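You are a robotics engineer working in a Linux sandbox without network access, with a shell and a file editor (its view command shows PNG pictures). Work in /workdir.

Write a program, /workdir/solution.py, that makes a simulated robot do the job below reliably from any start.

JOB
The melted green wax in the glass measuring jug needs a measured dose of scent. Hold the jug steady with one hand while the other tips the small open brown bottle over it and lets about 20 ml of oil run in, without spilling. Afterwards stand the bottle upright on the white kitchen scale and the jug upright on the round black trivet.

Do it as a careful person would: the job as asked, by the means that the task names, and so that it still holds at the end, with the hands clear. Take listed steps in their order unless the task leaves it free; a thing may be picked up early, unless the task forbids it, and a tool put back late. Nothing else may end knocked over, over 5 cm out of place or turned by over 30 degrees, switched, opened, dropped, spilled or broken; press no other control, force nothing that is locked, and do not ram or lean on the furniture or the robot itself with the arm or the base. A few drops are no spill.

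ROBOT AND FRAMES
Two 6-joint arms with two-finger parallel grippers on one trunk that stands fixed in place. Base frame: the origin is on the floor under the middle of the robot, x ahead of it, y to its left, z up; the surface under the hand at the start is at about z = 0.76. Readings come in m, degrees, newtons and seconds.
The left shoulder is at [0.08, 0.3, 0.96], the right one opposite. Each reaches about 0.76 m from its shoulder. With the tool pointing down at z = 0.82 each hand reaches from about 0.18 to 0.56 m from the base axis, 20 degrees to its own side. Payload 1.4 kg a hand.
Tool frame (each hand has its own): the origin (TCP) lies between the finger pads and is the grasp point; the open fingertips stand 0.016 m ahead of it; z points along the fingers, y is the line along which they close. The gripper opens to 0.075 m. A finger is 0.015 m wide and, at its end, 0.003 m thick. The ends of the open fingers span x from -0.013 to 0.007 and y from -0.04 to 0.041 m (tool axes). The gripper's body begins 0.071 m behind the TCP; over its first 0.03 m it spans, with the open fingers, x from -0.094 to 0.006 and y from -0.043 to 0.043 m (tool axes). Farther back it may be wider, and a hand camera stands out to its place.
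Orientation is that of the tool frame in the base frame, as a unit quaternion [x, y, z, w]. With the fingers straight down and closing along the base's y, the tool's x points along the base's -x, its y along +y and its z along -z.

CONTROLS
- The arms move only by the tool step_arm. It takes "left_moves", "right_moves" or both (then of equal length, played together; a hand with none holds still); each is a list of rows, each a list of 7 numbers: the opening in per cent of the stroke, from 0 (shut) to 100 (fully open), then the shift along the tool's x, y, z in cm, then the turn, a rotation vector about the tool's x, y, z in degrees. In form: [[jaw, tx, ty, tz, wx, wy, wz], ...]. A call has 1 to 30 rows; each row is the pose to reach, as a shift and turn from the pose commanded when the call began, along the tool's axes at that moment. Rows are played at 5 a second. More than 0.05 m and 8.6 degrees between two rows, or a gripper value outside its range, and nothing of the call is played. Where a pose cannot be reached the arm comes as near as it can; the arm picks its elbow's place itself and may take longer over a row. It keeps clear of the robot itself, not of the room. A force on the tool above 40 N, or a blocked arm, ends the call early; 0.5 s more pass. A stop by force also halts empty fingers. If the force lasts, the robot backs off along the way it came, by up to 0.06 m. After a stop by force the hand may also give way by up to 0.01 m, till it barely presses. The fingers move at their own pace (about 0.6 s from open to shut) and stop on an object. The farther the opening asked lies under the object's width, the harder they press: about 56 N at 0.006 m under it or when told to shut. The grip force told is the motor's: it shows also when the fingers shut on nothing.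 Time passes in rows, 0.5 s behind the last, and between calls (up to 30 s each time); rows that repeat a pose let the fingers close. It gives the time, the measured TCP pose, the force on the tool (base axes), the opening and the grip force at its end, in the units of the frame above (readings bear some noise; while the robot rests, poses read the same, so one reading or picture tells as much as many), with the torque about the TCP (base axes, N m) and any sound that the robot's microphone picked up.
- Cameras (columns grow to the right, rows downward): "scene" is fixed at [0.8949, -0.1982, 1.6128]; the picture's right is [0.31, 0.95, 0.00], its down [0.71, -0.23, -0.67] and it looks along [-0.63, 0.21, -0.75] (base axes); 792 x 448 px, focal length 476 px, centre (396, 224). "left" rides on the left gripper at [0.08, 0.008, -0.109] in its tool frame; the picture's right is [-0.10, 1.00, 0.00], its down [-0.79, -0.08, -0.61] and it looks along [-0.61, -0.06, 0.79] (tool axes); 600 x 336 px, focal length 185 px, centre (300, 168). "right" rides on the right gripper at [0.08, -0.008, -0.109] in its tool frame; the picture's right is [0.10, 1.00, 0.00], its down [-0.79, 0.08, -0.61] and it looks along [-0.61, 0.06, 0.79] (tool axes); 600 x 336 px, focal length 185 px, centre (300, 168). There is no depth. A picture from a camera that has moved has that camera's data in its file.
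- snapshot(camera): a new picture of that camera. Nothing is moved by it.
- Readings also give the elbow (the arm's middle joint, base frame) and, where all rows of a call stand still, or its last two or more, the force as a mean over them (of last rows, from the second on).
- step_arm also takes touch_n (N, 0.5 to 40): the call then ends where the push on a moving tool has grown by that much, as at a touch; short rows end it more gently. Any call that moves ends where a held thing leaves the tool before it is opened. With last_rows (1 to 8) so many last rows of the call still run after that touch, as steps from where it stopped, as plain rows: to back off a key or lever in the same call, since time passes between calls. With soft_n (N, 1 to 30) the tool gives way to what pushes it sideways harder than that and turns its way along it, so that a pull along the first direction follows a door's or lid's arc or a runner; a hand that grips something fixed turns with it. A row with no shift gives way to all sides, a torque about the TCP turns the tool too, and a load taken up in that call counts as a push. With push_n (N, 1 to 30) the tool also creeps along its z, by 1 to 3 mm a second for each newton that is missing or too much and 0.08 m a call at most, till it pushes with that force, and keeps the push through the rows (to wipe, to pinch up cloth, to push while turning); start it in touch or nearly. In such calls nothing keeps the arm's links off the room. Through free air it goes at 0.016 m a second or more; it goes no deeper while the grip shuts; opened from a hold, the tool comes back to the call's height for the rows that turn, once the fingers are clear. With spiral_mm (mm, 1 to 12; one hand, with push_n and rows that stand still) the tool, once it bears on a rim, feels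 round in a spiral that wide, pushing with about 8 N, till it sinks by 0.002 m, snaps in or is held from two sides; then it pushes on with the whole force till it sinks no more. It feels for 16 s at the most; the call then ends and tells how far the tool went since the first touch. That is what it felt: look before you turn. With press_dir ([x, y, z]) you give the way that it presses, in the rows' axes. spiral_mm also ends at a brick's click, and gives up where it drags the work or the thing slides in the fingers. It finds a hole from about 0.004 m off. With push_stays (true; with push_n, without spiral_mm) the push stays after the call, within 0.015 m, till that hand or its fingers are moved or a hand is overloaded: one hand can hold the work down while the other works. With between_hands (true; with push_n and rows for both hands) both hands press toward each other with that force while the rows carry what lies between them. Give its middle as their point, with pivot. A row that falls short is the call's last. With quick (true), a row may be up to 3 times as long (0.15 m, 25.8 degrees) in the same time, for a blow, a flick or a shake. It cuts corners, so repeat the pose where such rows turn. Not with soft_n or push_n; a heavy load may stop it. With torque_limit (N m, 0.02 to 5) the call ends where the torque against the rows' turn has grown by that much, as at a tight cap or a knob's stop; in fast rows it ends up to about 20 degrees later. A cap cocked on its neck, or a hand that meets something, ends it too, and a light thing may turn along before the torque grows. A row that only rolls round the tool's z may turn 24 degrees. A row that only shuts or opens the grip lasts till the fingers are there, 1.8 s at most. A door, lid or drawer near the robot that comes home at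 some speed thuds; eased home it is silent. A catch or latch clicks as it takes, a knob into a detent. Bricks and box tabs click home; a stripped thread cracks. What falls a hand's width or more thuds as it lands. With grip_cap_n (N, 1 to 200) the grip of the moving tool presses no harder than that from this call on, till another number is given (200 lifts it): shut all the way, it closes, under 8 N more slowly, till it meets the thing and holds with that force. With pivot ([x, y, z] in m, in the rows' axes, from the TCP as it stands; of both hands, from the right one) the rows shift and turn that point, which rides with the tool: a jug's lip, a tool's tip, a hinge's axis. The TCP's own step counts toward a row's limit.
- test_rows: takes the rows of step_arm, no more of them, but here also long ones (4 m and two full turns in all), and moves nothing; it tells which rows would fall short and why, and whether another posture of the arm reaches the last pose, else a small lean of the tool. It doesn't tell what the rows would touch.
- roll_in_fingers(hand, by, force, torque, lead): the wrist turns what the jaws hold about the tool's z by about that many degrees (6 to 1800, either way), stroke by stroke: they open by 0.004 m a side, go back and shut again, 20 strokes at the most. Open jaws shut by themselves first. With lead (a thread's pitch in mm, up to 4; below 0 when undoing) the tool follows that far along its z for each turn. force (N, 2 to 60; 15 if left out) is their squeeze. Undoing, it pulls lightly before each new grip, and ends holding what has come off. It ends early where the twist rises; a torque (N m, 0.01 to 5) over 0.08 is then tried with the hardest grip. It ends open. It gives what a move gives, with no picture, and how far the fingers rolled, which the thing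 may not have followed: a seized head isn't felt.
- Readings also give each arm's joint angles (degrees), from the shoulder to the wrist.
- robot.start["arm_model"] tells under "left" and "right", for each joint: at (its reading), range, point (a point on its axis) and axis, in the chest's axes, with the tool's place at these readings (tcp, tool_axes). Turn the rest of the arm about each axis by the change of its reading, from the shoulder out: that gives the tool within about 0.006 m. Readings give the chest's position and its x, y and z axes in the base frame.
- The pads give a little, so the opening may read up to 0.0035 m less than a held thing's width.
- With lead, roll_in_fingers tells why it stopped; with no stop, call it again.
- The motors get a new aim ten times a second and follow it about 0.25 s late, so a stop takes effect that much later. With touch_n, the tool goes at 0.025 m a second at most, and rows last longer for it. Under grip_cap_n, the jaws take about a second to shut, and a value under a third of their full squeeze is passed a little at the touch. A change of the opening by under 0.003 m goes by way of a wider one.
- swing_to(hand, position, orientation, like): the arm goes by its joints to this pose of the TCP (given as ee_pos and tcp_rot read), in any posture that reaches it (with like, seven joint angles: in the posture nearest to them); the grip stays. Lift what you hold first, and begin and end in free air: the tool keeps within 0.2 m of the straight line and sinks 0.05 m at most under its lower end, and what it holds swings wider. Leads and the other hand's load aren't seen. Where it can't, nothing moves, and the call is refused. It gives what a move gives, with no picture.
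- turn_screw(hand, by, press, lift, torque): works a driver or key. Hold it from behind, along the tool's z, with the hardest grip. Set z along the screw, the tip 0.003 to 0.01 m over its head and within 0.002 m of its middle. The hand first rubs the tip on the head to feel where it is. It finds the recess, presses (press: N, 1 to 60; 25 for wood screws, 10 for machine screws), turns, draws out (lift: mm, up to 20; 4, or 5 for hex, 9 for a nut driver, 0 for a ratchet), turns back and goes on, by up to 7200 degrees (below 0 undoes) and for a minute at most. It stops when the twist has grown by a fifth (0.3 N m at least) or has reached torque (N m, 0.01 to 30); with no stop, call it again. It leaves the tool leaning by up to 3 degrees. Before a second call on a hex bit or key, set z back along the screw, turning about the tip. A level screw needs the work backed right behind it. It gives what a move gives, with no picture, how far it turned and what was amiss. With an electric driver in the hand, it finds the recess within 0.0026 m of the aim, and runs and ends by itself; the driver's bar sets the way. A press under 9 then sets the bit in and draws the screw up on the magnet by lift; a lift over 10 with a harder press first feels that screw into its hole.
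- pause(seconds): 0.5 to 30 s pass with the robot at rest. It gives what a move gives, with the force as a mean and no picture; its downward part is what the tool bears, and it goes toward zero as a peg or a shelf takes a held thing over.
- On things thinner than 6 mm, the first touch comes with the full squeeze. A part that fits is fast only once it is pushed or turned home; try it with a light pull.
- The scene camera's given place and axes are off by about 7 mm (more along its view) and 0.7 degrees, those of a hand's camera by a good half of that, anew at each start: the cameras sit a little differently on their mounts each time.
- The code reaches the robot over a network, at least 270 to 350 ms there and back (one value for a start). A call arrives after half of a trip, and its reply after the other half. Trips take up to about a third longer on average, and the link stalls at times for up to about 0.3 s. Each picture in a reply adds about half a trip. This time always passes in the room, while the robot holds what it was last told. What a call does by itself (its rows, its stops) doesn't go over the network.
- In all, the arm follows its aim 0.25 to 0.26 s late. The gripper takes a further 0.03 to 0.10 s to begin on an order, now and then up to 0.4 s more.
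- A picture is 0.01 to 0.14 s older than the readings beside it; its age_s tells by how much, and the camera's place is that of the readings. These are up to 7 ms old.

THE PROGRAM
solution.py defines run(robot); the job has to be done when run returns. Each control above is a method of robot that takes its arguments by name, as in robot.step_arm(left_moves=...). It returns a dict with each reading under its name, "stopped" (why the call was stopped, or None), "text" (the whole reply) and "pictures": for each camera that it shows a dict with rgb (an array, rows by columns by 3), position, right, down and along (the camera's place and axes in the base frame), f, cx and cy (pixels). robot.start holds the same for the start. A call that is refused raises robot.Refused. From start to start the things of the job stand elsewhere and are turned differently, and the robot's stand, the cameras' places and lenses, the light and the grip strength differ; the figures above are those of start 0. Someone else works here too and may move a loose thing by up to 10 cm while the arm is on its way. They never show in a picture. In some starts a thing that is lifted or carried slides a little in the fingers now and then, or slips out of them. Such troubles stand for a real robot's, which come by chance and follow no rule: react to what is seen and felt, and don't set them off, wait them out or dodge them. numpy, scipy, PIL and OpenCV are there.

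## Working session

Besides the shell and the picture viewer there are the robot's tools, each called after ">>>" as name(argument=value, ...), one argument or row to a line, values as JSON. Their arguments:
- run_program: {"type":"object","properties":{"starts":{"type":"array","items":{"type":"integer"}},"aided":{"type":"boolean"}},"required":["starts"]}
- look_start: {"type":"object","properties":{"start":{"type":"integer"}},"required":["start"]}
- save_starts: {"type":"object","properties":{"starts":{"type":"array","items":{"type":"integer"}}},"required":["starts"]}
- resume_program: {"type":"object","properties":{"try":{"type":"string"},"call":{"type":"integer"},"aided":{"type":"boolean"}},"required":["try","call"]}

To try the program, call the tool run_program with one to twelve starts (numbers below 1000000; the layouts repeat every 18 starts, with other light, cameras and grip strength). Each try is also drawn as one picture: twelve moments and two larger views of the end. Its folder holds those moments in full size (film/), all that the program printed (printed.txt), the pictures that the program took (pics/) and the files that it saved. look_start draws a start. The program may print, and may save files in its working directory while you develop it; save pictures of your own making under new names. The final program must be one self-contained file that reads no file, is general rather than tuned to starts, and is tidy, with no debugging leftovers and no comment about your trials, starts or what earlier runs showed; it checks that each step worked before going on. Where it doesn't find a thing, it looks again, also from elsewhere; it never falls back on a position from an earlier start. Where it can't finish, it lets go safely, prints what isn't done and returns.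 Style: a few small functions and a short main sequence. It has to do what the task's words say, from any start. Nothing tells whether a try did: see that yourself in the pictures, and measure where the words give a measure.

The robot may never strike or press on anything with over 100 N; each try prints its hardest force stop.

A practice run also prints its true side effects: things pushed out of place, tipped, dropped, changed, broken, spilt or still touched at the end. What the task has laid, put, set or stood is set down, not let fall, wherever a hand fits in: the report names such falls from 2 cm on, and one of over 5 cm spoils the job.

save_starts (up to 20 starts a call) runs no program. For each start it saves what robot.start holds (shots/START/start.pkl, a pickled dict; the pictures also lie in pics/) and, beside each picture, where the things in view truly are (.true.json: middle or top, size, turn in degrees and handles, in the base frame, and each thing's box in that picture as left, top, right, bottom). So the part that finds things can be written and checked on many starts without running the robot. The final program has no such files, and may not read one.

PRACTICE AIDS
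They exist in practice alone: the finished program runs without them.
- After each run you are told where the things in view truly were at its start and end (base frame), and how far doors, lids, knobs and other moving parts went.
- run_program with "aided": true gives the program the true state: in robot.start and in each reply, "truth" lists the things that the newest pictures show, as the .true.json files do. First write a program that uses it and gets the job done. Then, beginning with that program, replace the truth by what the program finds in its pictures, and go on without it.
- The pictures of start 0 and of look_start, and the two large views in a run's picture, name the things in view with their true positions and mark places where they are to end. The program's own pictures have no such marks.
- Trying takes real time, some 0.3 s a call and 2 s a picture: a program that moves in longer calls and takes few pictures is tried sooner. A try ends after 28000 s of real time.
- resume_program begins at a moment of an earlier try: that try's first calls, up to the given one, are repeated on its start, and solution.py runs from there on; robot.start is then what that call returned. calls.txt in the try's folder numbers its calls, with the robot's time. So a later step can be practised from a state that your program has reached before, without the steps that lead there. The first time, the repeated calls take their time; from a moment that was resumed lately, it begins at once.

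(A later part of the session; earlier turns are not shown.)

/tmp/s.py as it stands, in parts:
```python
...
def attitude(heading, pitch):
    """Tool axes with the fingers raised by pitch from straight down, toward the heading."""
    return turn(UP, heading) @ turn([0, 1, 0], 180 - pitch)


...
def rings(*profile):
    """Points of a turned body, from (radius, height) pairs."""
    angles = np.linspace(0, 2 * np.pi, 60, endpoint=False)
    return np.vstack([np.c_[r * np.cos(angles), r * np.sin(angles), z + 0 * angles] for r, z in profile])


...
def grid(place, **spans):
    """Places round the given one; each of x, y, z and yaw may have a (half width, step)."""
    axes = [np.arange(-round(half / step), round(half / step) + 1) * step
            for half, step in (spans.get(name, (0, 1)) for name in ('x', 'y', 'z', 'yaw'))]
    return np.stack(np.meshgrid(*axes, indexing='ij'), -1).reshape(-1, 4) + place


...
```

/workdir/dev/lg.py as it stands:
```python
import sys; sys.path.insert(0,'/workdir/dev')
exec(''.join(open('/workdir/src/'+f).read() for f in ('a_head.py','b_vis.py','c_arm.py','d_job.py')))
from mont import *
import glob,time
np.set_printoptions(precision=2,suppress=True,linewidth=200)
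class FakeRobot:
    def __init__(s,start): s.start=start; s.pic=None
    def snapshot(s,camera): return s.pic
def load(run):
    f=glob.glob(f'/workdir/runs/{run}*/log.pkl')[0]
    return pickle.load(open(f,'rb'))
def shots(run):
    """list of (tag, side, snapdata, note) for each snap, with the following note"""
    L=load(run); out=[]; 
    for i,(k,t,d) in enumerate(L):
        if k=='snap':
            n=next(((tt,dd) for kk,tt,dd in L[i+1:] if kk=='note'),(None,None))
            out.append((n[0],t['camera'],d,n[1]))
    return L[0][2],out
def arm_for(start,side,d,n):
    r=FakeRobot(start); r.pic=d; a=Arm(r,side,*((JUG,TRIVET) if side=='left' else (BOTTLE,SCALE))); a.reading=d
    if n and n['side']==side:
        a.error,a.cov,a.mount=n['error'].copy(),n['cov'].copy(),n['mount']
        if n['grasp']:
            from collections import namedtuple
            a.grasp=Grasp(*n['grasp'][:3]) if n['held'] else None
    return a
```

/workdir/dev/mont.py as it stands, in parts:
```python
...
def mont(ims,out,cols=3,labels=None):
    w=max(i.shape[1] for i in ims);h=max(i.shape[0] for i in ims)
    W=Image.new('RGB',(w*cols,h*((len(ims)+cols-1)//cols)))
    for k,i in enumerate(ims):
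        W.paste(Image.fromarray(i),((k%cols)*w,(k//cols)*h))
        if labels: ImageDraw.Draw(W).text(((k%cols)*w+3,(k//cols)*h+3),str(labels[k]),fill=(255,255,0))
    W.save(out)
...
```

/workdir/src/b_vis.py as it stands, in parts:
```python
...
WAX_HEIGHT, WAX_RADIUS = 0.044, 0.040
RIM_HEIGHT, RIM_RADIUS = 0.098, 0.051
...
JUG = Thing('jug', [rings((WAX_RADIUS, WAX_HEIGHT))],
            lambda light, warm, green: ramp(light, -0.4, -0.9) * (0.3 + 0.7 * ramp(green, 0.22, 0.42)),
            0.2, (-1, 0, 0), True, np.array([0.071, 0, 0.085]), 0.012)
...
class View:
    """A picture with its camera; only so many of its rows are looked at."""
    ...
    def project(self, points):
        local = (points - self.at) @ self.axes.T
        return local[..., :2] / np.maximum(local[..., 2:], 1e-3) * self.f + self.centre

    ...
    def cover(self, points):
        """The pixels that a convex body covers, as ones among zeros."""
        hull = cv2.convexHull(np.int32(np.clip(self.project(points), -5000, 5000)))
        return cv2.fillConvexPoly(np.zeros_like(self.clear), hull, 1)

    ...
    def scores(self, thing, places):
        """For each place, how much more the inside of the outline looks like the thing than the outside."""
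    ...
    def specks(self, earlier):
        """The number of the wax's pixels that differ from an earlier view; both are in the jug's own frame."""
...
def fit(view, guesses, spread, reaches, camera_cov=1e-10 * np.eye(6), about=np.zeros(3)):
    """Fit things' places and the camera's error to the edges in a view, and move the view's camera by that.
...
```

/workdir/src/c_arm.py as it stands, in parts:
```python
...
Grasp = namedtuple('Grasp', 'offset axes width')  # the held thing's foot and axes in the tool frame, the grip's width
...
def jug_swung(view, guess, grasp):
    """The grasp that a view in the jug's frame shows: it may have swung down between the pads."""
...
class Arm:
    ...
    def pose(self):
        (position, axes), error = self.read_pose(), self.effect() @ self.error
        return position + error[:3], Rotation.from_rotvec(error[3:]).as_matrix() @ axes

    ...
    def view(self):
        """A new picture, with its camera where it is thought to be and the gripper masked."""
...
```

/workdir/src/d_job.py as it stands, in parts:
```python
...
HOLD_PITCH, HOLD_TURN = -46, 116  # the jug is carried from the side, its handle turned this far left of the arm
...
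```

```bash
cd /workdir; wc -l runs/022_start1022/calls.txt; sed -n 1,8p runs/022_start1022/calls.txt | cut -c1-200; awk '{print $1,$2,$3,$4,$5}' runs/022_start1022/calls.txt | cut -c1-50 | paste - - - - | cut -c1-200 | head -130
```

```text
464 runs/022_start1022/calls.txt
1 1.8 s step_arm
2 4.7 s step_arm
3 5.2 s snapshot
4 6.1 s snapshot
5 12.4 s step_arm
6 14.9 s step_arm
7 15.3 s snapshot
8 18.4 s step_arm
1 1.8 s step_arm 	2 4.7 s step_arm 	3 5.2 s snapshot 	4 6.1 s snapshot 
5 12.4 s step_arm 	6 14.9 s step_arm 	7 15.3 s snapshot 	8 18.4 s step_arm 
9 18.8 s snapshot 	10 21.8 s step_arm 	11 22.1 s snapshot 	12 24.9 s step_arm 
13 25.3 s snapshot 	14 28.0 s step_arm 	15 28.4 s snapshot 	16 31.8 s step_arm 
17 32.9 s step_arm 	18 33.3 s snapshot 	19 34.4 s snapshot 	20 37.1 s step_arm 
21 38.2 s step_arm 	22 38.7 s snapshot 	23 39.7 s snapshot 	24 42.9 s step_arm 
25 44.0 s step_arm 	26 44.4 s snapshot 	27 45.2 s snapshot 	28 48.4 s step_arm 
29 49.5 s step_arm 	30 49.8 s snapshot 	31 50.7 s snapshot 	32 53.6 s step_arm 
33 54.8 s step_arm 	34 55.2 s snapshot 	35 56.2 s snapshot 	36 59.3 s step_arm 
37 60.4 s step_arm 	38 60.8 s snapshot 	39 61.8 s snapshot 	40 64.8 s step_arm 
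41 65.9 s step_arm 	42 66.3 s snapshot 	43 67.3 s snapshot 	44 69.9 s step_arm 
45 72.2 s step_arm 	46 72.7 s snapshot 	47 73.6 s snapshot 	48 78.5 s step_arm 
49 78.9 s snapshot 	50 84.0 s step_arm 	51 84.4 s snapshot 	52 88.6 s step_arm 
53 89.9 s step_arm 	54 90.2 s snapshot 	55 92.5 s step_arm 	56 92.9 s snapshot 
57 95.8 s step_arm 	58 96.2 s snapshot 	59 99.1 s step_arm 	60 106.1 s step_arm 
61 109.0 s step_arm 	62 110.3 s step_arm 	63 111.7 s step_arm 	64 113.0 s step_arm 
65 115.1 s step_arm 	66 117.2 s step_arm 	67 121.2 s step_arm 	68 122.5 s step_arm 
69 122.9 s snapshot 	70 125.3 s step_arm 	71 125.7 s snapshot 	72 128.3 s step_arm 
73 128.7 s snapshot 	74 131.4 s step_arm 	75 131.8 s snapshot 	76 134.2 s step_arm 
77 135.3 s step_arm 	78 135.8 s snapshot 	79 136.5 s snapshot 	80 138.7 s step_arm 
81 139.8 s step_arm 	82 140.3 s snapshot 	83 141.1 s snapshot 	84 143.0 s step_arm 
85 144.1 s step_arm 	86 144.5 s snapshot 	87 145.3 s snapshot 	88 147.3 s step_arm 
89 148.4 s step_arm 	90 148.8 s snapshot 	91 149.5 s snapshot 	92 152.1 s step_arm 
93 153.2 s step_arm 	94 153.6 s snapshot 	95 154.4 s snapshot 	96 156.9 s step_arm 
97 158.1 s step_arm 	98 158.4 s snapshot 	99 159.2 s snapshot 	100 161.8 s step_arm 
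101 162.9 s step_arm 	102 163.3 s snapshot 	103 164.1 s snapshot 	104 166.7 s step_arm 
105 167.8 s step_arm 	106 168.2 s snapshot 	107 169.0 s snapshot 	108 171.1 s step_arm 
109 172.2 s step_arm 	110 172.6 s snapshot 	111 173.4 s snapshot 	112 176.0 s step_arm 
113 177.1 s step_arm 	114 177.5 s snapshot 	115 178.3 s snapshot 	116 180.8 s step_arm 
117 181.9 s step_arm 	118 182.4 s snapshot 	119 183.2 s snapshot 	120 186.1 s step_arm 
121 187.2 s step_arm 	122 187.6 s snapshot 	123 188.4 s snapshot 	124 190.9 s step_arm 
125 192.0 s step_arm 	126 192.4 s snapshot 	127 193.3 s snapshot 	128 196.3 s step_arm 
129 197.4 s step_arm 	130 197.7 s snapshot 	131 198.7 s snapshot 	132 200.5 s step_arm 
133 200.8 s snapshot 	134 203.1 s step_arm 	135 210.0 s step_arm 	136 211.1 s step_arm 
137 212.6 s step_arm 	138 213.7 s step_arm 	139 214.1 s snapshot 	140 219.7 s step_arm 
141 220.0 s snapshot 	142 221.8 s step_arm 	143 222.2 s snapshot 	144 226.3 s step_arm 
145 226.7 s snapshot 	146 229.2 s step_arm 	147 230.2 s step_arm 	148 230.6 s snapshot 
149 232.4 s step_arm 	150 232.7 s snapshot 	151 234.6 s step_arm 	152 235.7 s step_arm 
153 236.1 s snapshot 	154 237.8 s step_arm 	155 239.0 s step_arm 	156 239.4 s snapshot 
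157 241.2 s step_arm 	158 242.2 s step_arm 	159 242.6 s snapshot 	160 250.1 s step_arm 
161 251.6 s step_arm 	162 252.0 s snapshot 	163 255.7 s step_arm 	164 256.8 s step_arm 
165 257.2 s snapshot 	166 258.2 s snapshot 	167 262.1 s step_arm 	168 263.3 s step_arm 
169 263.7 s snapshot 	170 264.7 s snapshot 	171 268.5 s step_arm 	172 269.6 s step_arm 
173 270.0 s snapshot 	174 270.9 s snapshot 	175 274.6 s step_arm 	176 275.7 s step_arm 
177 276.0 s snapshot 	178 276.9 s snapshot 	179 280.8 s step_arm 	180 281.9 s step_arm 
181 282.3 s snapshot 	182 283.3 s snapshot 	183 287.1 s step_arm 	184 288.1 s step_arm 
185 288.5 s snapshot 	186 289.5 s snapshot 	187 293.2 s step_arm 	188 294.3 s step_arm 
189 294.7 s snapshot 	190 295.7 s snapshot 	191 298.2 s step_arm 	192 299.3 s step_arm 
193 299.7 s snapshot 	194 300.7 s snapshot 	195 303.1 s step_arm 	196 304.5 s step_arm 
197 305.8 s step_arm 	198 307.1 s step_arm 	199 308.4 s step_arm 	200 309.7 s step_arm 
201 311.0 s step_arm 	202 312.3 s step_arm 	203 313.6 s step_arm 	204 314.9 s step_arm 
205 316.2 s step_arm 	206 317.6 s step_arm 	207 319.8 s step_arm 	208 321.8 s step_arm 
209 323.1 s step_arm 	210 323.5 s snapshot 	211 325.9 s step_arm 	212 328.4 s step_arm 
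213 329.9 s step_arm 	214 331.5 s step_arm 	215 332.9 s step_arm 	216 334.5 s step_arm 
217 334.9 s snapshot 	218 339.4 s step_arm 	219 340.7 s step_arm 	220 342.6 s step_arm 
221 343.8 s step_arm 	222 345.8 s step_arm 	223 347.7 s step_arm 	224 349.8 s step_arm 
225 350.3 s snapshot 	226 355.4 s step_arm 	227 355.8 s snapshot 	228 359.4 s step_arm 
229 359.8 s snapshot 	230 364.7 s step_arm 	231 365.1 s snapshot 	232 372.8 s step_arm 
233 373.9 s step_arm 	234 374.2 s snapshot 	235 374.9 s snapshot 	236 377.9 s step_arm 
237 378.3 s snapshot 	238 380.6 s step_arm 	239 381.9 s step_arm 	240 383.4 s step_arm 
241 384.4 s step_arm 	242 385.8 s step_arm 	243 389.7 s step_arm 	244 390.1 s snapshot 
245 393.5 s step_arm 	246 395.2 s step_arm 	247 396.6 s step_arm 	248 397.0 s snapshot 
249 402.2 s step_arm 	250 402.6 s snapshot 	251 407.4 s step_arm 	252 407.8 s snapshot 
253 413.9 s step_arm 	254 414.3 s snapshot 	255 419.2 s step_arm 	256 419.6 s snapshot 
257 423.0 s step_arm 	258 423.4 s snapshot 	259 428.3 s step_arm 	260 429.8 s step_arm 
261 432.1 s step_arm 	262 434.0 s step_arm 	263 440.9 s step_arm 	264 442.0 s step_arm 
265 442.4 s snapshot 	266 444.8 s step_arm 	267 446.1 s step_arm 	268 446.5 s snapshot 
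269 448.9 s step_arm 	270 450.3 s step_arm 	271 450.7 s snapshot 	272 453.4 s step_arm 
273 453.8 s snapshot 	274 456.5 s step_arm 	275 457.6 s step_arm 	276 458.0 s snapshot 
277 458.8 s snapshot 	278 461.5 s step_arm 	279 462.6 s step_arm 	280 463.0 s snapshot 
281 463.8 s snapshot 	282 466.1 s step_arm 	283 467.2 s step_arm 	284 467.6 s snapshot 
285 468.4 s snapshot 	286 470.7 s step_arm 	287 471.9 s step_arm 	288 472.3 s snapshot 
289 473.1 s snapshot 	290 475.3 s step_arm 	291 476.4 s step_arm 	292 476.7 s snapshot 
293 477.5 s snapshot 	294 479.9 s step_arm 	295 481.0 s step_arm 	296 481.5 s snapshot 
297 482.3 s snapshot 	298 484.6 s step_arm 	299 485.7 s step_arm 	300 486.0 s snapshot 
301 486.9 s snapshot 	302 488.3 s step_arm 	303 488.8 s snapshot 	304 491.1 s step_arm 
305 498.0 s step_arm 	306 499.1 s step_arm 	307 500.6 s step_arm 	308 501.7 s step_arm 
309 502.1 s snapshot 	310 507.7 s step_arm 	311 508.0 s snapshot 	312 509.7 s step_arm 
313 510.1 s snapshot 	314 514.3 s step_arm 	315 514.7 s snapshot 	316 517.0 s step_arm 
317 518.1 s step_arm 	318 518.5 s snapshot 	319 520.2 s step_arm 	320 520.6 s snapshot 
321 522.3 s step_arm 	322 523.5 s step_arm 	323 524.0 s snapshot 	324 525.7 s step_arm 
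325 526.8 s step_arm 	326 527.2 s snapshot 	327 529.0 s step_arm 	328 530.1 s step_arm 
329 530.5 s snapshot 	330 532.2 s step_arm 	331 533.4 s step_arm 	332 533.8 s snapshot 
333 535.6 s step_arm 	334 536.7 s step_arm 	335 537.1 s snapshot 	336 538.9 s step_arm 
337 540.0 s step_arm 	338 540.4 s snapshot 	339 542.2 s step_arm 	340 543.3 s step_arm 
341 543.7 s snapshot 	342 545.5 s step_arm 	343 546.6 s step_arm 	344 547.1 s snapshot 
345 548.9 s step_arm 	346 550.0 s step_arm 	347 550.5 s snapshot 	348 552.3 s step_arm 
349 553.4 s step_arm 	350 553.8 s snapshot 	351 555.6 s step_arm 	352 556.7 s step_arm 
353 557.0 s snapshot 	354 558.9 s step_arm 	355 560.0 s step_arm 	356 560.5 s snapshot 
357 562.2 s step_arm 	358 563.4 s step_arm 	359 563.8 s snapshot 	360 565.6 s step_arm 
361 566.7 s step_arm 	362 567.1 s snapshot 	363 569.0 s step_arm 	364 570.0 s step_arm 
365 570.5 s snapshot 	366 572.2 s step_arm 	367 573.4 s step_arm 	368 573.8 s snapshot 
369 575.5 s step_arm 	370 576.6 s step_arm 	371 577.1 s snapshot 	372 578.8 s step_arm 
373 580.0 s step_arm 	374 580.4 s snapshot 	375 586.8 s step_arm 	376 593.7 s step_arm 
377 596.3 s step_arm 	378 596.7 s snapshot 	379 600.6 s step_arm 	380 601.8 s step_arm 
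381 602.2 s snapshot 	382 603.1 s snapshot 	383 607.0 s step_arm 	384 608.1 s step_arm 
385 608.5 s snapshot 	386 609.5 s snapshot 	387 613.3 s step_arm 	388 614.4 s step_arm 
389 614.8 s snapshot 	390 615.7 s snapshot 	391 619.4 s step_arm 	392 620.6 s step_arm 
393 621.0 s snapshot 	394 622.0 s snapshot 	395 625.7 s step_arm 	396 626.8 s step_arm 
397 627.2 s snapshot 	398 628.2 s snapshot 	399 630.3 s step_arm 	400 631.4 s step_arm 
401 631.8 s snapshot 	402 632.7 s snapshot 	403 636.4 s step_arm 	404 637.5 s step_arm 
405 637.9 s snapshot 	406 638.8 s snapshot 	407 642.5 s step_arm 	408 643.6 s step_arm 
409 644.0 s snapshot 	410 645.0 s snapshot 	411 647.1 s step_arm 	412 648.4 s step_arm 
413 649.8 s step_arm 	414 651.0 s step_arm 	415 652.4 s step_arm 	416 653.7 s step_arm 
417 655.6 s step_arm 	418 658.5 s step_arm 	419 660.3 s step_arm 	420 661.8 s step_arm 
421 665.3 s step_arm 	422 665.7 s snapshot 	423 667.3 s snapshot 	424 671.2 s step_arm 
425 672.3 s step_arm 	426 672.7 s snapshot 	427 673.5 s snapshot 	428 676.0 s step_arm 
429 677.1 s step_arm 	430 677.5 s snapshot 	431 678.3 s snapshot 	432 680.7 s step_arm 
433 681.8 s step_arm 	434 682.2 s snapshot 	435 683.0 s snapshot 	436 685.5 s step_arm 
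437 686.6 s step_arm 	438 687.0 s snapshot 	439 687.8 s snapshot 	440 688.9 s snapshot 
441 690.2 s snapshot 	442 692.4 s step_arm 	443 693.5 s step_arm 	444 693.9 s snapshot 
445 694.7 s snapshot 	446 696.6 s step_arm 	447 698.0 s step_arm 	448 699.3 s step_arm 
449 700.6 s step_arm 	450 701.9 s step_arm 	451 703.2 s step_arm 	452 704.5 s step_arm 
453 705.8 s step_arm 	454 707.1 s step_arm 	455 709.2 s step_arm 	456 711.0 s step_arm 
457 712.6 s step_arm 	458 715.3 s step_arm 	459 716.4 s step_arm 	460 718.3 s step_arm 
461 720.2 s step_arm 	462 721.9 s step_arm 	463 723.6 s step_arm 	464 724.0 s snapshot 
```

```bash
cd /workdir; cat > dev/pourpics.py <<'EOF'
# python3 dev/pourpics.py RUN first last [scale] -> montage of the left pictures
exec(open('/workdir/dev/lg.py').read())
import os
from PIL import Image
run,a,b=sys.argv[1],int(sys.argv[2]),int(sys.argv[3]); s=float(sys.argv[4]) if len(sys.argv)>4 else 1.5
ims=[];lab=[]
for p in sorted(glob.glob(f'/workdir/runs/{run}/pics/*_left.png')):
    n=int(os.path.basename(p)[:3])
    if a<=n<=b:
        im=np.array(Image.open(p).convert('RGB'))[60:260,200:400]
        ims.append(cv2.resize(im,None,fx=s,fy=s,interpolation=cv2.INTER_CUBIC)); lab.append(str(n))
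mont(ims,'/tmp/m.png',int(1400/(200*s)),lab)
print(lab)
EOF
python3 dev/pourpics.py 022_start1022 128 165 1.7; cp /tmp/m.png /tmp/m1.png; python3 dev/pourpics.py 022_start1022 300 376 1.15
```

```text
['131', '135', '139', '143', '165']
['303', '307', '311', '315', '319', '323', '344', '347', '350', '353', '356', '359', '362', '366', '369', '372', '375']
```

View /tmp/m1.png

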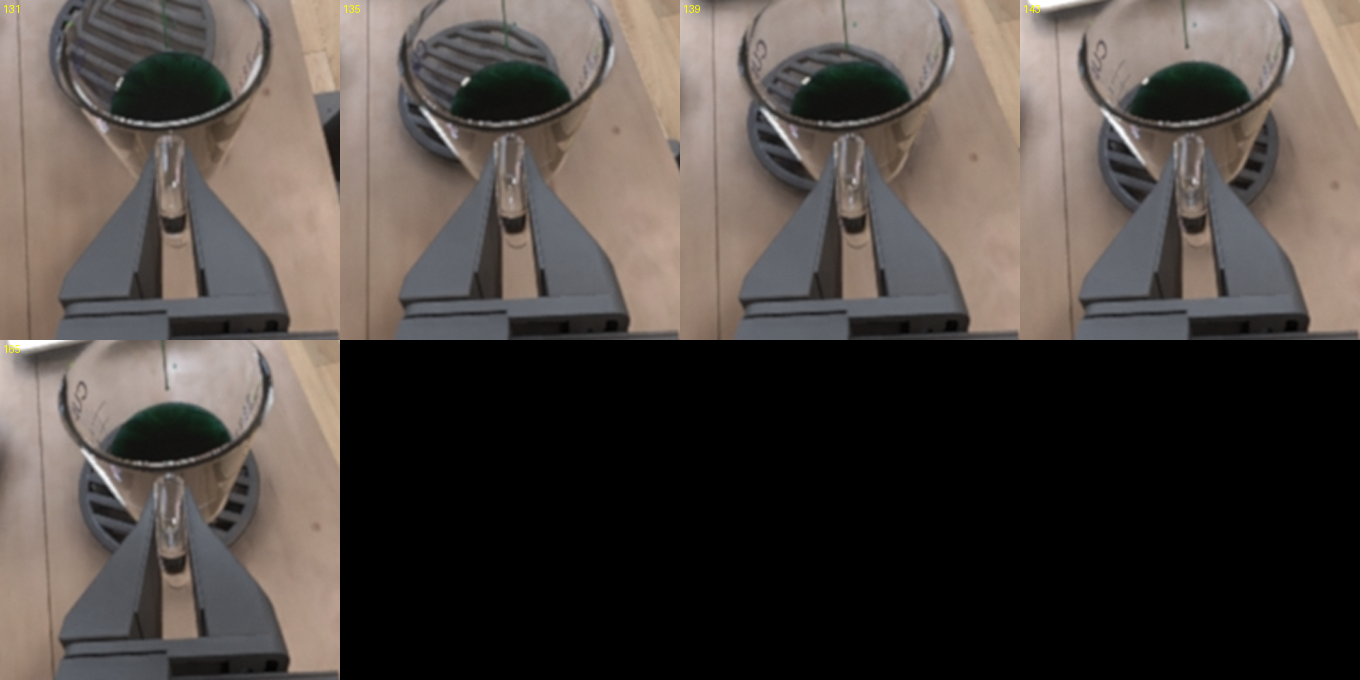

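View /tmp/m.png

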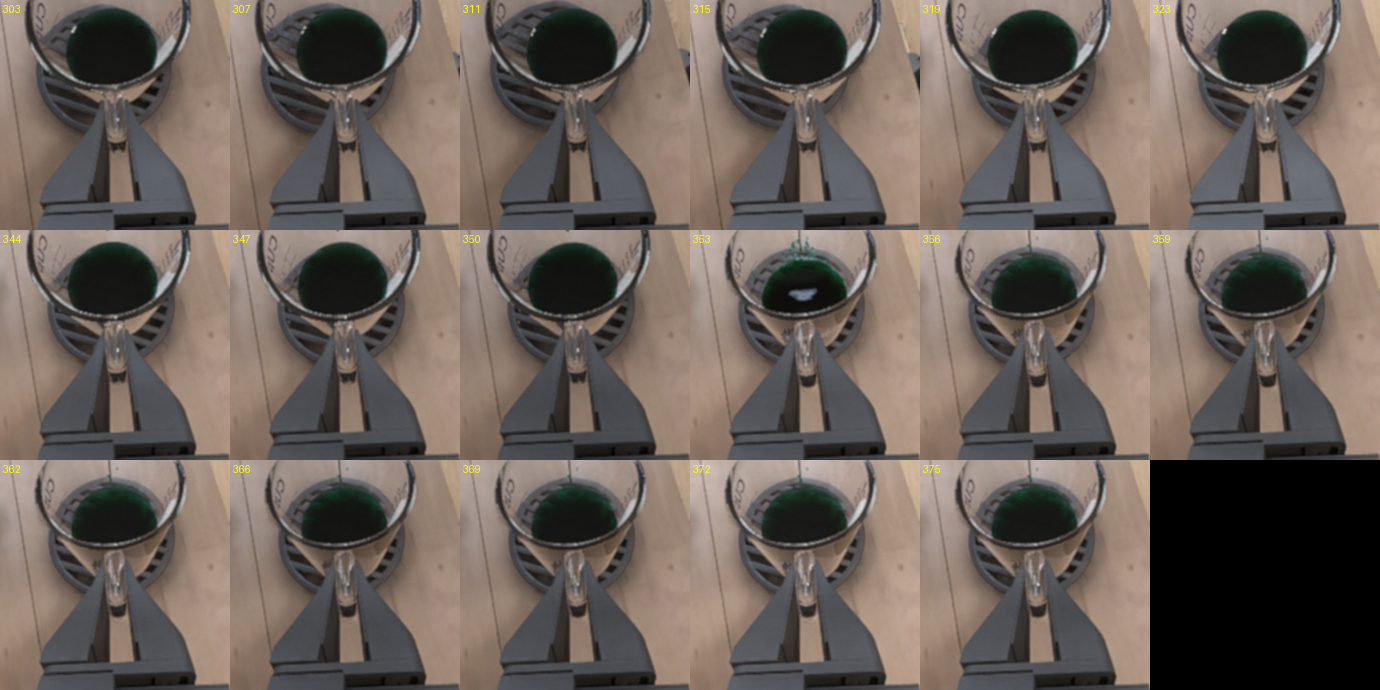

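```bash
cd /workdir; ls runs/022_start1022/pics/*.png | sed 's/.*\///; s/.png//' | tr '\n' ' '; cat runs/022_start1022/pics/353_left.json; python3 dev/pourpics.py 022_start1022 165 190 1.4; cp /tmp/m.png /tmp/m1.png; python3 dev/pourpics.py 022_start1022 344 440 1.0
```

```text
000_left 000_right 000_scene 003_right 005_right 009_right 012_right 014_right 017_right 019_scene 022_right 023_scene 026_right 027_scene 030_right 031_scene 034_right 035_scene 038_right 039_scene 042_right 043_scene 046_right 047_scene 050_left 052_left 055_left 058_left 062_left 064_left 067_left 081_left 083_left 086_left 088_scene 091_left 092_scene 095_left 096_scene 099_left 100_scene 103_left 104_scene 107_left 108_scene 111_left 112_scene 115_left 116_scene 119_left 120_scene 123_left 124_scene 127_left 128_scene 131_left 132_scene 135_left 136_scene 139_left 140_scene 143_left 144_scene 146_right 153_right 155_right 158_right 160_right 163_right 165_left 169_left 172_left 175_left 179_scene 182_right 183_scene 186_right 187_scene 190_right 191_scene 194_right 195_scene 198_right 199_scene 202_right 203_scene 206_right 207_scene 210_right 211_scene 228_scene 235_left 244_left 246_left 249_left 251_left 254_left 255_scene 257_scene 264_left 268_left 271_left 273_left 275_left 277_left 279_left 287_left 290_left 293_left 296_scene 299_left 300_scene 303_left 304_scene 307_left 308_scene 311_left 312_scene 315_left 316_scene 319_left 320_scene 323_left 324_scene 326_right 332_right 334_right 336_right 339_right 342_right 344_left 347_left 350_left 353_left 356_left 359_left 362_left 366_left 369_left 372_left 375_left 378_left 381_left 384_left 387_left 390_left 394_left 397_left 400_left 404_scene 407_right 408_scene 411_right 412_scene 415_right 416_scene 419_right 420_scene 423_right 424_scene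 427_right 428_scene 431_right 432_scene 435_right 436_scene 448_right 449_scene 452_left 453_scene 456_left 457_scene 460_left 461_scene 464_left 465_scene 466_left 467_scene 470_left 471_scene 490_left {"position": [0.4754, 0.117, 1.0148], "right": [-0.9749, 0.2223, 0.0142], "down": [0.2163, 0.9597, -0.1797], "along": [-0.0535, -0.1721, -0.9836], "f": 185.3, "cx": 300.0, "cy": 168.0, "age_s": 0.106}['165', '169', '172', '175']
['344', '347', '350', '353', '356', '359', '362', '366', '369', '372', '375', '378', '381', '384', '387', '390', '394', '397', '400']
```

View /tmp/m1.png

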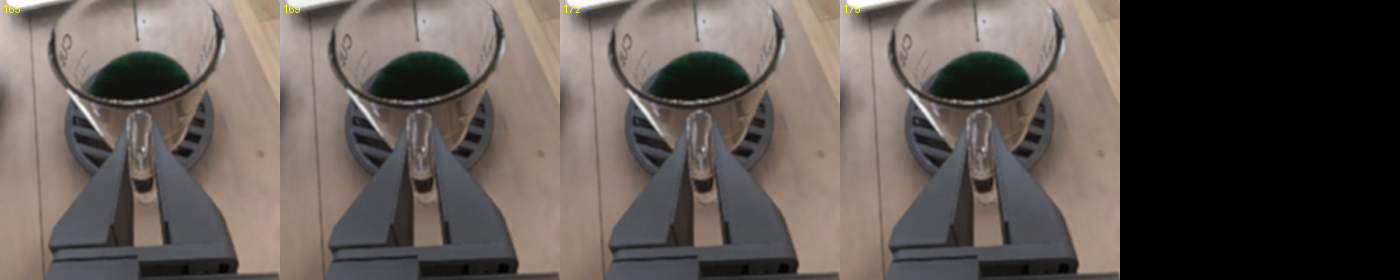

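View /tmp/m.png

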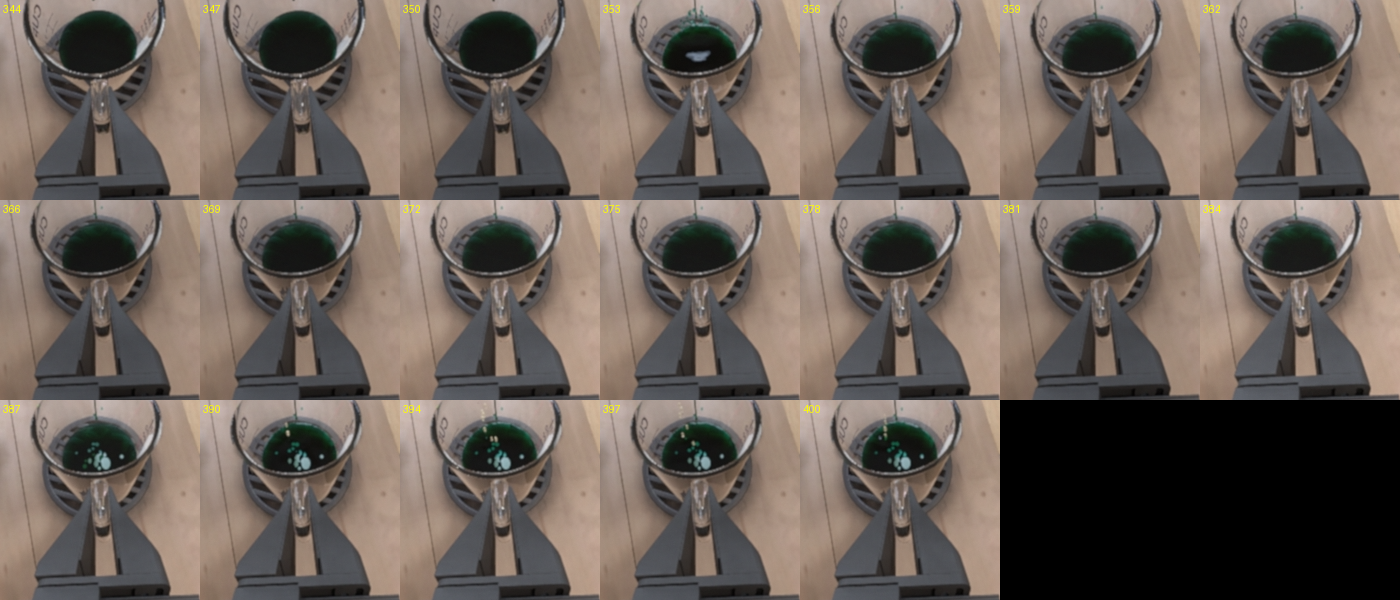

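```bash
cd /workdir; cat dev/onset.py; cat src/z_dev.py; ls runs | tr '\n' ' '; ls runs/*/log.pkl | wc -l; du -sh runs; cat dev/ed.py; cat build.sh 2>/dev/null; ls dev
```

```text
exec(open('/workdir/dev/lg.py').read())
import os
G=eval(sys.argv[1])
for run,g in G.items():
    L=pickle.load(open(f'/workdir/runs/{run}/log.pkl','rb')); start=L[0][2]; last={}; prev=None; out=[]; rows=[]
    for i,(k,t,d) in enumerate(L):
        if k=='snap': snap=d
        if k=='step' and 'right_moves' in t: rs=d
        if k=='note':
            last[d['side']]=d
            if t=='grip/let_ru':
                a=arm_for(start,'left',snap,d); v=a.view(); (p,ax),(off,inner,_)=a.pose(),a.grasp
                v.at,v.axes=((v.at-p)@ax-off)@inner,v.axes@ax@inner
                b=arm_for(start,'right',rs,last['right']); b2=arm_for(start,'right',snap,last['right'])
                rows.append((b.tilt_of_held(),b2.tilt_of_held(),snap['truth0']['bottle'][4],v.specks(prev) if prev else 0)); prev=v
    R=np.array(rows); lag=np.mean(R[-18:,1]-R[-18:,2]); f=np.argmax(R[:,3]>=30)
    fin=arm_for(start,'right',next(d for k,t,d in L if k=='step' and len(t.get('right_moves',[]))==25 and not np.any(np.array(t['right_moves'])[:,1:])),last['right'])
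    print(run,g,'lag %.1f'%lag,' '.join('%.1f:%d'%(r[1]-lag,r[3]) for r in R[f-2:]),'| creep %.2f'%np.mean(R[:,1]-R[:,0]))


# ---- DEV ONLY
import pickle, traceback, sys
LOG = []
TRUTH = {}
class Spy:
    def __init__(self, robot):
        self.robot, self.start, self.Refused = robot, robot.start, robot.Refused
        self.last = robot.start; self.take(robot.start); LOG.append(('start', None, robot.start))
    def take(self, reply):
        for t in reply.get('truth') or []:
            if 'centre' not in t: continue
            c = np.array(t['centre'], float); y = t.get('yaw', 0); n = t['name']
            if n == 'glass measuring jug': TRUTH['jug'] = np.r_[c + 0.02 * toward(y) - 0.049 * UP, wrapped(y + 180), t.get('tilt', 0)]
            if n == 'trivet': TRUTH['trivet'] = np.r_[c - 0.009 * UP, 0, 0]
            if n == 'kitchen scale': TRUTH['scale'] = np.r_[c - 0.009 * UP, wrapped(y + 90), 0]
            if n == 'fragrance oil bottle': TRUTH['bottle'] = np.r_[c - 0.0565 * UP, 0, t.get('tilt', 0)]
    def step_arm(self, **k):
        self.last = self.robot.step_arm(**k); LOG.append(('step', k, {a: b for a, b in self.last.items() if a != 'truth'})); return self.last
    def snapshot(self, **k):
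        r = self.robot.snapshot(**k); self.take(r); LOG.append(('snap', k, {**self.last, **r, 'truth0': {a: b.copy() for a, b in TRUTH.items()}})); return r
TEXT = []
def note(tag, arm, found, extra=''):
    LOG.append(('note', tag, dict(side=arm.side, error=arm.error.copy(), cov=arm.cov.copy(), mount=arm.mount, found={k: v.copy() for k, v in found.items()}, grasp=arm.grasp and tuple(arm.grasp), held=arm.grasp and arm.load.name, truth=dict(TRUTH))))
    with np.printoptions(precision=0, suppress=True, linewidth=200):
        TEXT.append(' '.join(['%5.1f #%d %s %-12s' % (arm.robot.last['time_s'], sum(l[0] == 'snap' for l in LOG) - 1, arm.side[0], tag), 'w%.1f' % (1000 * arm.width), extra,
              *['| %s z%.0f' % (n, 1000 * (p[2] - TABLE)) + (' off %s t%.0f' % ((p[:3] - TRUTH[n][:3]) * 1000, TRUTH[n][4]) + (' az%+.0f' % wrapped(p[3] - TRUTH[n][3]) if n == 'jug' else '') if n in TRUTH else '') for n, p in found.items()]]))
def _wrap(owner, name, after):
    f = getattr(owner, name) if owner else globals()[name]
    def g(*a, **k):
        who = sys._getframe(1).f_code.co_name
        if who == 'see_again': who = sys._getframe(2).f_code.co_name
        try: r = f(*a, **k)
        except Exception as e:
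            if owner: TEXT.append('   !! %s in %s/%s' % (e, who, name))
            raise
        after(who, r, *a); return r
    setattr(owner, name, g) if owner else globals().__setitem__(name, g)
_wrap(Arm, 'locate', lambda who, r, arm, *a: note(who, arm, r))
_wrap(Arm, 'take', lambda who, r, arm, place: note('take', arm, {arm.load.name: arm.place_of_held()}, 'F%.0f tcp %s' % (arm.reading[arm.side + '_grasp_force'], np.round(-1000 * arm.grasp.offset @ arm.grasp.axes))))
ARMS = {}
_wrap(Arm, '__init__', lambda who, r, arm, robot, side, *a: ARMS.__setitem__(side, arm))
_wrap(Arm, 'check_grip', lambda who, r, arm: note('grip/' + who[:6], arm, {arm.load.name: arm.place_of_held()}, 'tilt %.1f pitch %.0f grip %.0f' % (arm.tilt_of_held(), np.degrees(np.arccos(-arm.grasp.axes[2, 2])), -1000 * (arm.grasp.offset @ arm.grasp.axes)[2]) + (' btilt %.2f (%s) ml %.1f' % (ARMS['right'].tilt_of_held(), TRUTH.get('bottle', [0] * 5)[4], ARMS['right'].poured) if ARMS['right'].grasp and ARMS['right'].tilt_of_held() > 60 else '')))
_watch = Arm.watch_stand
def watch(arm):
    before, first = arm.seen[arm.stand.name].copy(), arm.scene_offset is None
    _watch(arm)
    if (first and arm.scene_offset is not None) or apart(before, arm.seen[arm.stand.name]) > 0:
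        note('WATCH', arm, {arm.stand.name: arm.seen[arm.stand.name]}, 'offset %s moved %.0f' % (np.round(arm.scene_offset[:2] * 1000), 1000 * apart(before, arm.seen[arm.stand.name])))
Arm.watch_stand = watch
_wrap(None, 'find_jug', lambda who, r, arm: note('HANDLE', arm, {'jug': r}))
_let_go = let_go
def let_go(arm):
    if arm.grasp:
        if TRUTH: arm.robot.snapshot(camera=arm.side)
        note('release', arm, {arm.load.name: arm.place_of_held()}, 'Fz %.1f' % arm.reading[arm.side + '_force'][2])
    _let_go(arm)
_run = run
def run(robot):
    try:
        _run(Spy(robot))
    finally:
        pickle.dump(LOG, open('log.pkl', 'wb')); open('notes.txt', 'w').write('\n'.join(TEXT) + '\n')
002_start1 003_start1 004_start1 005_start0 007_start15 007_start9 008_start15 008_start9 009_start14 010_start11 011_start19 011_start29 012_start44 012_start47 013_start44 014_start44 015_start0 015_start11 015_start17 015_start44 016_start44 017_start2 017_start3 017_start4 017_start44 017_start5 017_start6 018_start10 018_start12 018_start13 018_start16 018_start27 018_start32 018_start7 018_start8 019_start10 019_start27 019_start33 019_start37 019_start44 019_start61 020_start40 020_start47 021_start1008 021_start1009 021_start1010 021_start1011 021_start1012 021_start1013 021_start1014 021_start1015 021_start1016 022_start1017 022_start1018 022_start1019 022_start1020 022_start1021 022_start1022 022_start1023 022_start1024 022_start1025 40
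5.3G	runs
def sub(path, pairs):
    s=open(path).read()
    for a,b in pairs:
        assert s.count(a)==1,(path,a,s.count(a))
        s=s.replace(a,b)
    open(path,'w').write(s)
def between(path,a,b,new):
    s=open(path).read(); i=s.index(a); j=s.index(b,i) if b else len(s)
    open(path,'w').write(s[:i]+new+s[j:])
__pycache__
an.py
an2.py
arr.py
arr2.py
arr3.py
avg.py
cal.py
clear.py
clear2.py
clear3.py
collect1.py
displays.py
downs.py
ed.py
exp_grip.py
fing.py
fing2.py
fr.py
hd.py
inhand.py
inhand2.py
inhand3.py
inhand4.py
inhand5.py
jugcases.py
kin.py
layouts.pkl
lg.py
mont.py
mot.py
moved.py
onset.py
pourpics.py
pourplan.py
reach.py
showc.py
slip69.py
solution_v2.py
splash.py
src_ctx2
src_ctx3
src_ctx5
steps.py
sumry.py
t1.py
t2.py
t3.py
t4.py
t5.py
truecam.py
v0.py
z_inject.py
```

```bash
cd /workdir; cat > dev/pourset.py <<'EOF'
# collect the left camera's pour sequences of all runs, as views in the jug's frame -> /tmp/pours.pkl
exec(open('/workdir/dev/lg.py').read())
import os,json
from PIL import Image
seqs={}
for f in sorted(glob.glob('/workdir/runs/01[5-9]*')+glob.glob('/workdir/runs/02*')):
    run=os.path.basename(f)
    if os.path.exists(f+'/log.pkl'):
        L=pickle.load(open(f+'/log.pkl','rb')); start=L[0][2]; cur=[]
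        for k,t,d in L:
            if k=='snap': snap=d
            if k=='note':
                if t=='grip/let_ru' and d['grasp']:
                    a=arm_for(start,'left',snap,d); v=a.view(); (p,ax),(off,inner,_)=a.pose(),a.grasp
                    v.at,v.axes=((v.at-p)@ax-off)@inner,v.axes@ax@inner
                    cur.append((v.rgb.astype(np.uint8),v.at,v.axes,v.f,v.centre,v.table_colour,0))
                elif cur and d['side']=='right' and not t.startswith('grip'):
                    seqs[run+'_%d'%len([s for s in seqs if s.startswith(run+'_')])]=cur; cur=[]
        if cur: seqs[run+'_x']=cur
    else:
        ps=sorted(glob.glob(f+'/pics/*.png')); groups=[]; cur=[]
        for p in ps:
            if p.endswith('_left.png'): cur.append(p)
            else:
                if cur: groups.append(cur)
                cur=[]
        for g in groups:
            ns=[int(os.path.basename(p)[:3]) for p in g]
            if len(g)<4 or max(np.diff(ns))>4 or min(np.diff(ns))<3: continue
            axes=np.array([[-0.10,1,0],[-0.79,-0.08,-0.61],[-0.61,-0.06,0.79]]); axes=Rotation.from_matrix(axes).as_matrix()
            inner=attitude(0,HOLD_PITCH).T; grasp=Grasp(-inner@JUG.grip,inner,0.012); cur=[]
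            for i,p in enumerate(g):
                pic=json.load(open(p[:-3]+'json')); pic['rgb']=np.array(Image.open(p).convert('RGB'))
                for rep in range(2 if i==0 else 1):
                    v=View(pic,rows=222); off,inner,_=grasp
                    v.at,v.axes=(np.array([0.08,0.008,-0.109])-off)@inner,axes@inner
                    places=grid([0,0,-0.02,0],x=(0.024,0.004),z=(0.04,0.002)); guess=places[v.scores(JUG,places).argmax()]
                    grasp=jug_swung(v,guess,grasp)
                    if i==0 and rep==1:
                        (slide,),(share,),_,_=fit(v,[(JUG,guess)],[0.006,0.006,0.006,0],(7,5,3,2,2))
                        grasp=Grasp(grasp.offset+grasp.axes@slide[:3],grasp.axes,0.012); v.at=v.at-slide[:3]
                cur.append((pic['rgb'],v.at,v.axes,v.f,v.centre,v.table_colour,ns[i]))
            seqs[run+'_%d'%ns[0]]=cur
pickle.dump(seqs,open('/tmp/pours.pkl','wb'))
EOF
time python3 dev/pourset.py
cat > dev/pourload.py <<'EOF'
exec(open('/workdir/dev/lg.py').read())
def mk(e):
    v=View.__new__(View); v.rgb=e[0].astype(np.float32); v.at,v.axes,v.f,v.centre,v.table_colour=e[1:6]; v.clear=np.ones(v.rgb.shape[:2],np.float32); v.n=e[6]; return v
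S={k:[mk(e) for e in s] for k,s in pickle.load(open('/tmp/pours.pkl','rb')).items()}
def waxmask(v): return v.cover(rings((WAX_RADIUS - 0.005, WAX_HEIGHT))) * v.cover(rings((RIM_RADIUS - 0.009, RIM_HEIGHT)))
EOF
python3 - <<'EOF'
exec(open('/workdir/dev/pourload.py').read())
for k,s in S.items():
    print(k,' '.join('%d'%b.specks(a) for a,b in zip(s,s[1:])))
EOF
```

```text
017_start2_0 0 0 0 0 0 1 0 0 0 0 0 0 0 0 0 0 0 0 0 0 298 78 31 34 50 149 9
017_start3_0 0 0 0 0 0 0 0 0 0 0 0 0 0 0 0 1 0 470 34 26 18 103 23 5 52
017_start4_0 0 0 0 0 0 0 0 0 0 0 0 0 0 0 0 0 0 415 1 54 295 480 231 113 6 42
017_start44_0 0 0 0 0 0 0 0 0 0 0 0 0 63 286 13 164 4 0 86 0 56
017_start5_0 0 0 0 0 0 0 0 0 0 0 0 0 0 0 0 0 0 389 7 56 78 301 36 7 1 20
017_start6_0 0 0 0 0 0 0 0 0 0 0 0 0 0 0 0 0 345 116 117 83 142 73 33 32
018_start10_0 0 0 0 0 0 0 0 0 0 0 0 0 0 0 0 0 0 0 0 0 0 0 0 0 72 421 17 2 48 40 0 23
018_start12_0 0 0 0 0 0 0 0 0 0 0 0 0 0 0 0 0 0 381 42 11 159 115 103 35 41
018_start13_0 0 0 0 0 0 0 0 0 0 0 0 454 14 52 84 62 147
018_start16_0 0 0 0 0 0 0 0 0 0 0 0 0 0 0 0 473 6 99 16 51 83 31 82
018_start32_0 0 0 0 0 0 0 0 0 0 0 0 0 0 0 0 353 122 5 104 1258 2235 65
018_start7_0 0 0 0 0 0 0 0 0 0 0 0 0 0 0 0 0 46 465 84 31 86 53 3 11
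018_start8_0 0 0 0 0 0 0 0 0 0 0 0 0 0 0 414 19 20 34 4 23 3
019_start10_0 0 0 0 0 0 0 0 0 0 0 0 0 0 0 0 492 70 78 39 19 52 58
019_start27_0 0 0 0 0 0 0 0 0 0 0 425 46 259 112 387 710
019_start33_0 0 0 0 0 0 0 0 0 0 0 0 0 0 0 0 0 356 30 23 609 1295 1785 65 3
019_start37_0 0 0 0 0 0 0 0 0 0 0 0 0 0 2 312 16 861 598 12 42
019_start44_0 0 0 0 0 0 0 0 0 0 0 0 0 0 0 0 0 335 42 58 123 37 1004
019_start61_0 0 0 0 0 0 0 0 0 0 0 0 0 0 0 0 0 0 0 0 0 0 397 100 150 122 0 39 8 14 19
020_start40_0 0 0 0 0 0 0 0 0 0 0 0 0 0 0 0 0 0 0 362 32 88 118 49 17 16
020_start47_0 0 0 0 0 0 0 0 0 0 0 0 0 463 42 25 14 26 0 21
021_start1008_186 0 0 0 0 0 0 0 0 0 0 0 0 0 0 0 0 327 65 56 288 536 557 751
021_start1009_173 0 0 0 0 0 0 0 0 0 0 0 0 0 0 0 0 0 0 0 3 419 26 9 2 9 40 5
021_start1010_170 0 0 0 0 0 0 0 0 0 0 0 0 0 0 0 0 375 61 80 22 89 16 42
021_start1011_161 0 0 0 0 0 0 0 0 0 0 0 0 0 0 257 42 28 25 21 65 59 35
021_start1012_170 0 0 0 0 0 0 0 0 0 0 0 0 0 0 0 0 0 312 171 79 63 30 59 0 15
021_start1013_207 0 0 0 0 0 0 0 0 0 0 0 0 0 0 0 332 5 0 45 54 48 21 25
021_start1014_175 0 0 0 0 0 0 0 0 0 0 0 0 0 0 0 0 75 0 45 31 52 1 19
021_start1015_156 0 0 0 0 0 0 0 0 0 0 0 0 0 0 0 0 0 0 0 388 55 14 2 35 26 53 21 0
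021_start1016_183 0 0 0 0 0 0 0 0 0 0 0 0 0 452 70 59 11 10 23 50
022_start1017_184 0 0 0 0 0 0 0 0 0 0 451 20 24 4 41
022_start1018_212 0 0 0 0 0 0 0 0 0 0 0 0 0 0 0 277 14 50 0 49 2 17
022_start1019_141 0 0 0 0 0 0 0 0 0 0 0 315 4 106 458 784 18
022_start1020_212 0 0 0 0 0 0 0 0 0 0 0 0 0 0 0 0 347 6 6 187 14 1005 948 827
022_start1021_162 0 0 0 0 0 0 0 0 0 0 0 0 0 0 447 24 116 66 53 20
022_start1022_165 0 0 0
022_start1022_344 0 0 1050 57 0 0 0 0 0 0 0 0 0 141 9 40 23 0
022_start1023_166 0 0 0 0 0 0 0 0 0 0 0 0 0 0 0 0 0 0 288 30 20 78 94 28 27
022_start1024_188 0 0 0 0 0 0 0 0 0 1 0 0 0 0 0 0 0 343 8 6 20 14 49 33 1
022_start1025_202 0 0 0 0 0 0 0 0 0 0 0 0 0 0 0 0 0 164 31 24 25 36 48
real	2m8.370s
user	1m57.056s
sys	0m6.331s
```

```bash
cd /workdir; python3 - <<'EOF'
exec(open('/workdir/dev/pourload.py').read())
def bright(v,thr):
    g=v.rgb.mean(2)/v.table_colour.mean()
    return int(np.sum((g>thr)*waxmask(v)))
ims=[];lab=[]
for k,s in S.items():
    sp=[0]+[b.specks(a) for a,b in zip(s,s[1:])]
    f=next((i for i,x in enumerate(sp) if x>30),len(s)-1)
    if k.endswith('1022_344'): f=14
    print(k[4:],'area',int(waxmask(s[0]).sum()),'|',' '.join(('*' if i==f else '')+'%d'%bright(v,0.55) for i,v in enumerate(s) if i==0 or i>=f-2 or '1022' in k))
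    row=[]
    for v in (s[f-1],s[f],s[-1]):
        c=v.project(np.array([0,0,WAX_HEIGHT])).astype(int)
        row.append(v.rgb[c[1]-40:c[1]+40,c[0]-45:c[0]+45].astype(np.uint8))
    ims.append(np.hstack(row)); lab.append(k[9:])
mont(ims,'/tmp/m.png',5,lab)
EOF
```

```text
start2_0 area 2224 | 1 1 0 *231 281 295 262 293 348 249
start3_0 area 2681 | 0 0 0 *263 223 241 210 285 216 210 254
start4_0 area 2701 | 19 36 26 *213 186 189 206 232 247 179 144 167
start44_0 area 1804 | 0 8 2 *48 0 9 157 6 2 83 5 51
start5_0 area 2988 | 0 0 0 *33 19 41 83 214 8 6 10 12
start6_0 area 2194 | 4 6 6 *145 211 293 200 300 283 183 186
start10_0 area 2953 | 0 0 0 *63 39 49 43 91 68 44 66
start12_0 area 2797 | 0 0 0 *12 49 27 106 104 106 68 67
start13_0 area 2764 | 0 0 0 *53 47 98 96 123 134
start16_0 area 2855 | 0 0 0 *88 77 113 90 123 113 110 118
start32_0 area 3118 | 0 0 0 *208 309 204 265 182 220 242
start7_0 area 3000 | 0 0 0 *24 250 278 234 288 303 243 255
start8_0 area 2825 | 0 0 0 *34 38 75 113 62 112 104
start10_0 area 2988 | 0 0 0 *58 84 92 114 75 90 114
start27_0 area 2758 | 0 0 0 *215 195 366 326 246 211
start33_0 area 2952 | 0 0 0 *46 29 14 53 121 109 48 18
start37_0 area 2772 | 0 0 0 *152 154 303 221 152 187
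start44_0 area 2558 | 16 6 5 *179 190 206 240 199 213
start61_0 area 2579 | 0 0 0 *249 223 237 317 220 244 212 222 230
start40_0 area 2775 | 0 0 0 *99 60 48 146 107 105 106
start47_0 area 2528 | 0 0 0 *179 200 193 187 191 172 179
start1008_186 area 2158 | 0 0 0 *24 37 42 93 22 47 17
start1009_173 area 2715 | 0 0 2 *170 163 172 193 209 254 240
start1010_170 area 2538 | 0 0 0 *238 234 276 268 323 280 263
start1011_161 area 2314 | 0 0 0 *177 176 169 183 171 201 222 166
start1012_170 area 2576 | 0 0 0 *166 208 178 233 198 203 181 174
start1013_207 area 2788 | 0 0 0 *7 9 2 33 46 42 9 18
start1014_175 area 1114 | 0 0 0 *46 30 72 74 89 41 56
start1015_156 area 2469 | 0 0 0 *201 227 193 189 220 219 233 208 208
start1016_183 area 2767 | 0 0 0 *109 189 201 135 163 177 217
start1017_184 area 2821 | 0 0 0 *47 60 73 59 75
start1018_212 area 1737 | 0 0 0 *72 50 89 30 101 54 78
start1019_141 area 1612 | 0 0 0 *113 32 83 154 148 77
start1020_212 area 2633 | 0 0 0 *237 242 232 241 227 270 268 261
start1021_162 area 2853 | 0 0 0 *177 167 290 160 201 190
start1022_165 area 175 | 0 0 0 *0
start1022_344 area 2196 | 0 0 0 731 0 0 0 0 0 0 0 0 0 0 *47 38 62 50 33
start1023_166 area 2801 | 0 0 0 *53 71 64 94 77 60 69
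start1024_188 area 2247 | 0 0 0 *125 116 103 115 119 156 141 110
start1025_202 area 1538 | 0 0 0 *80 90 101 99 124 148
```

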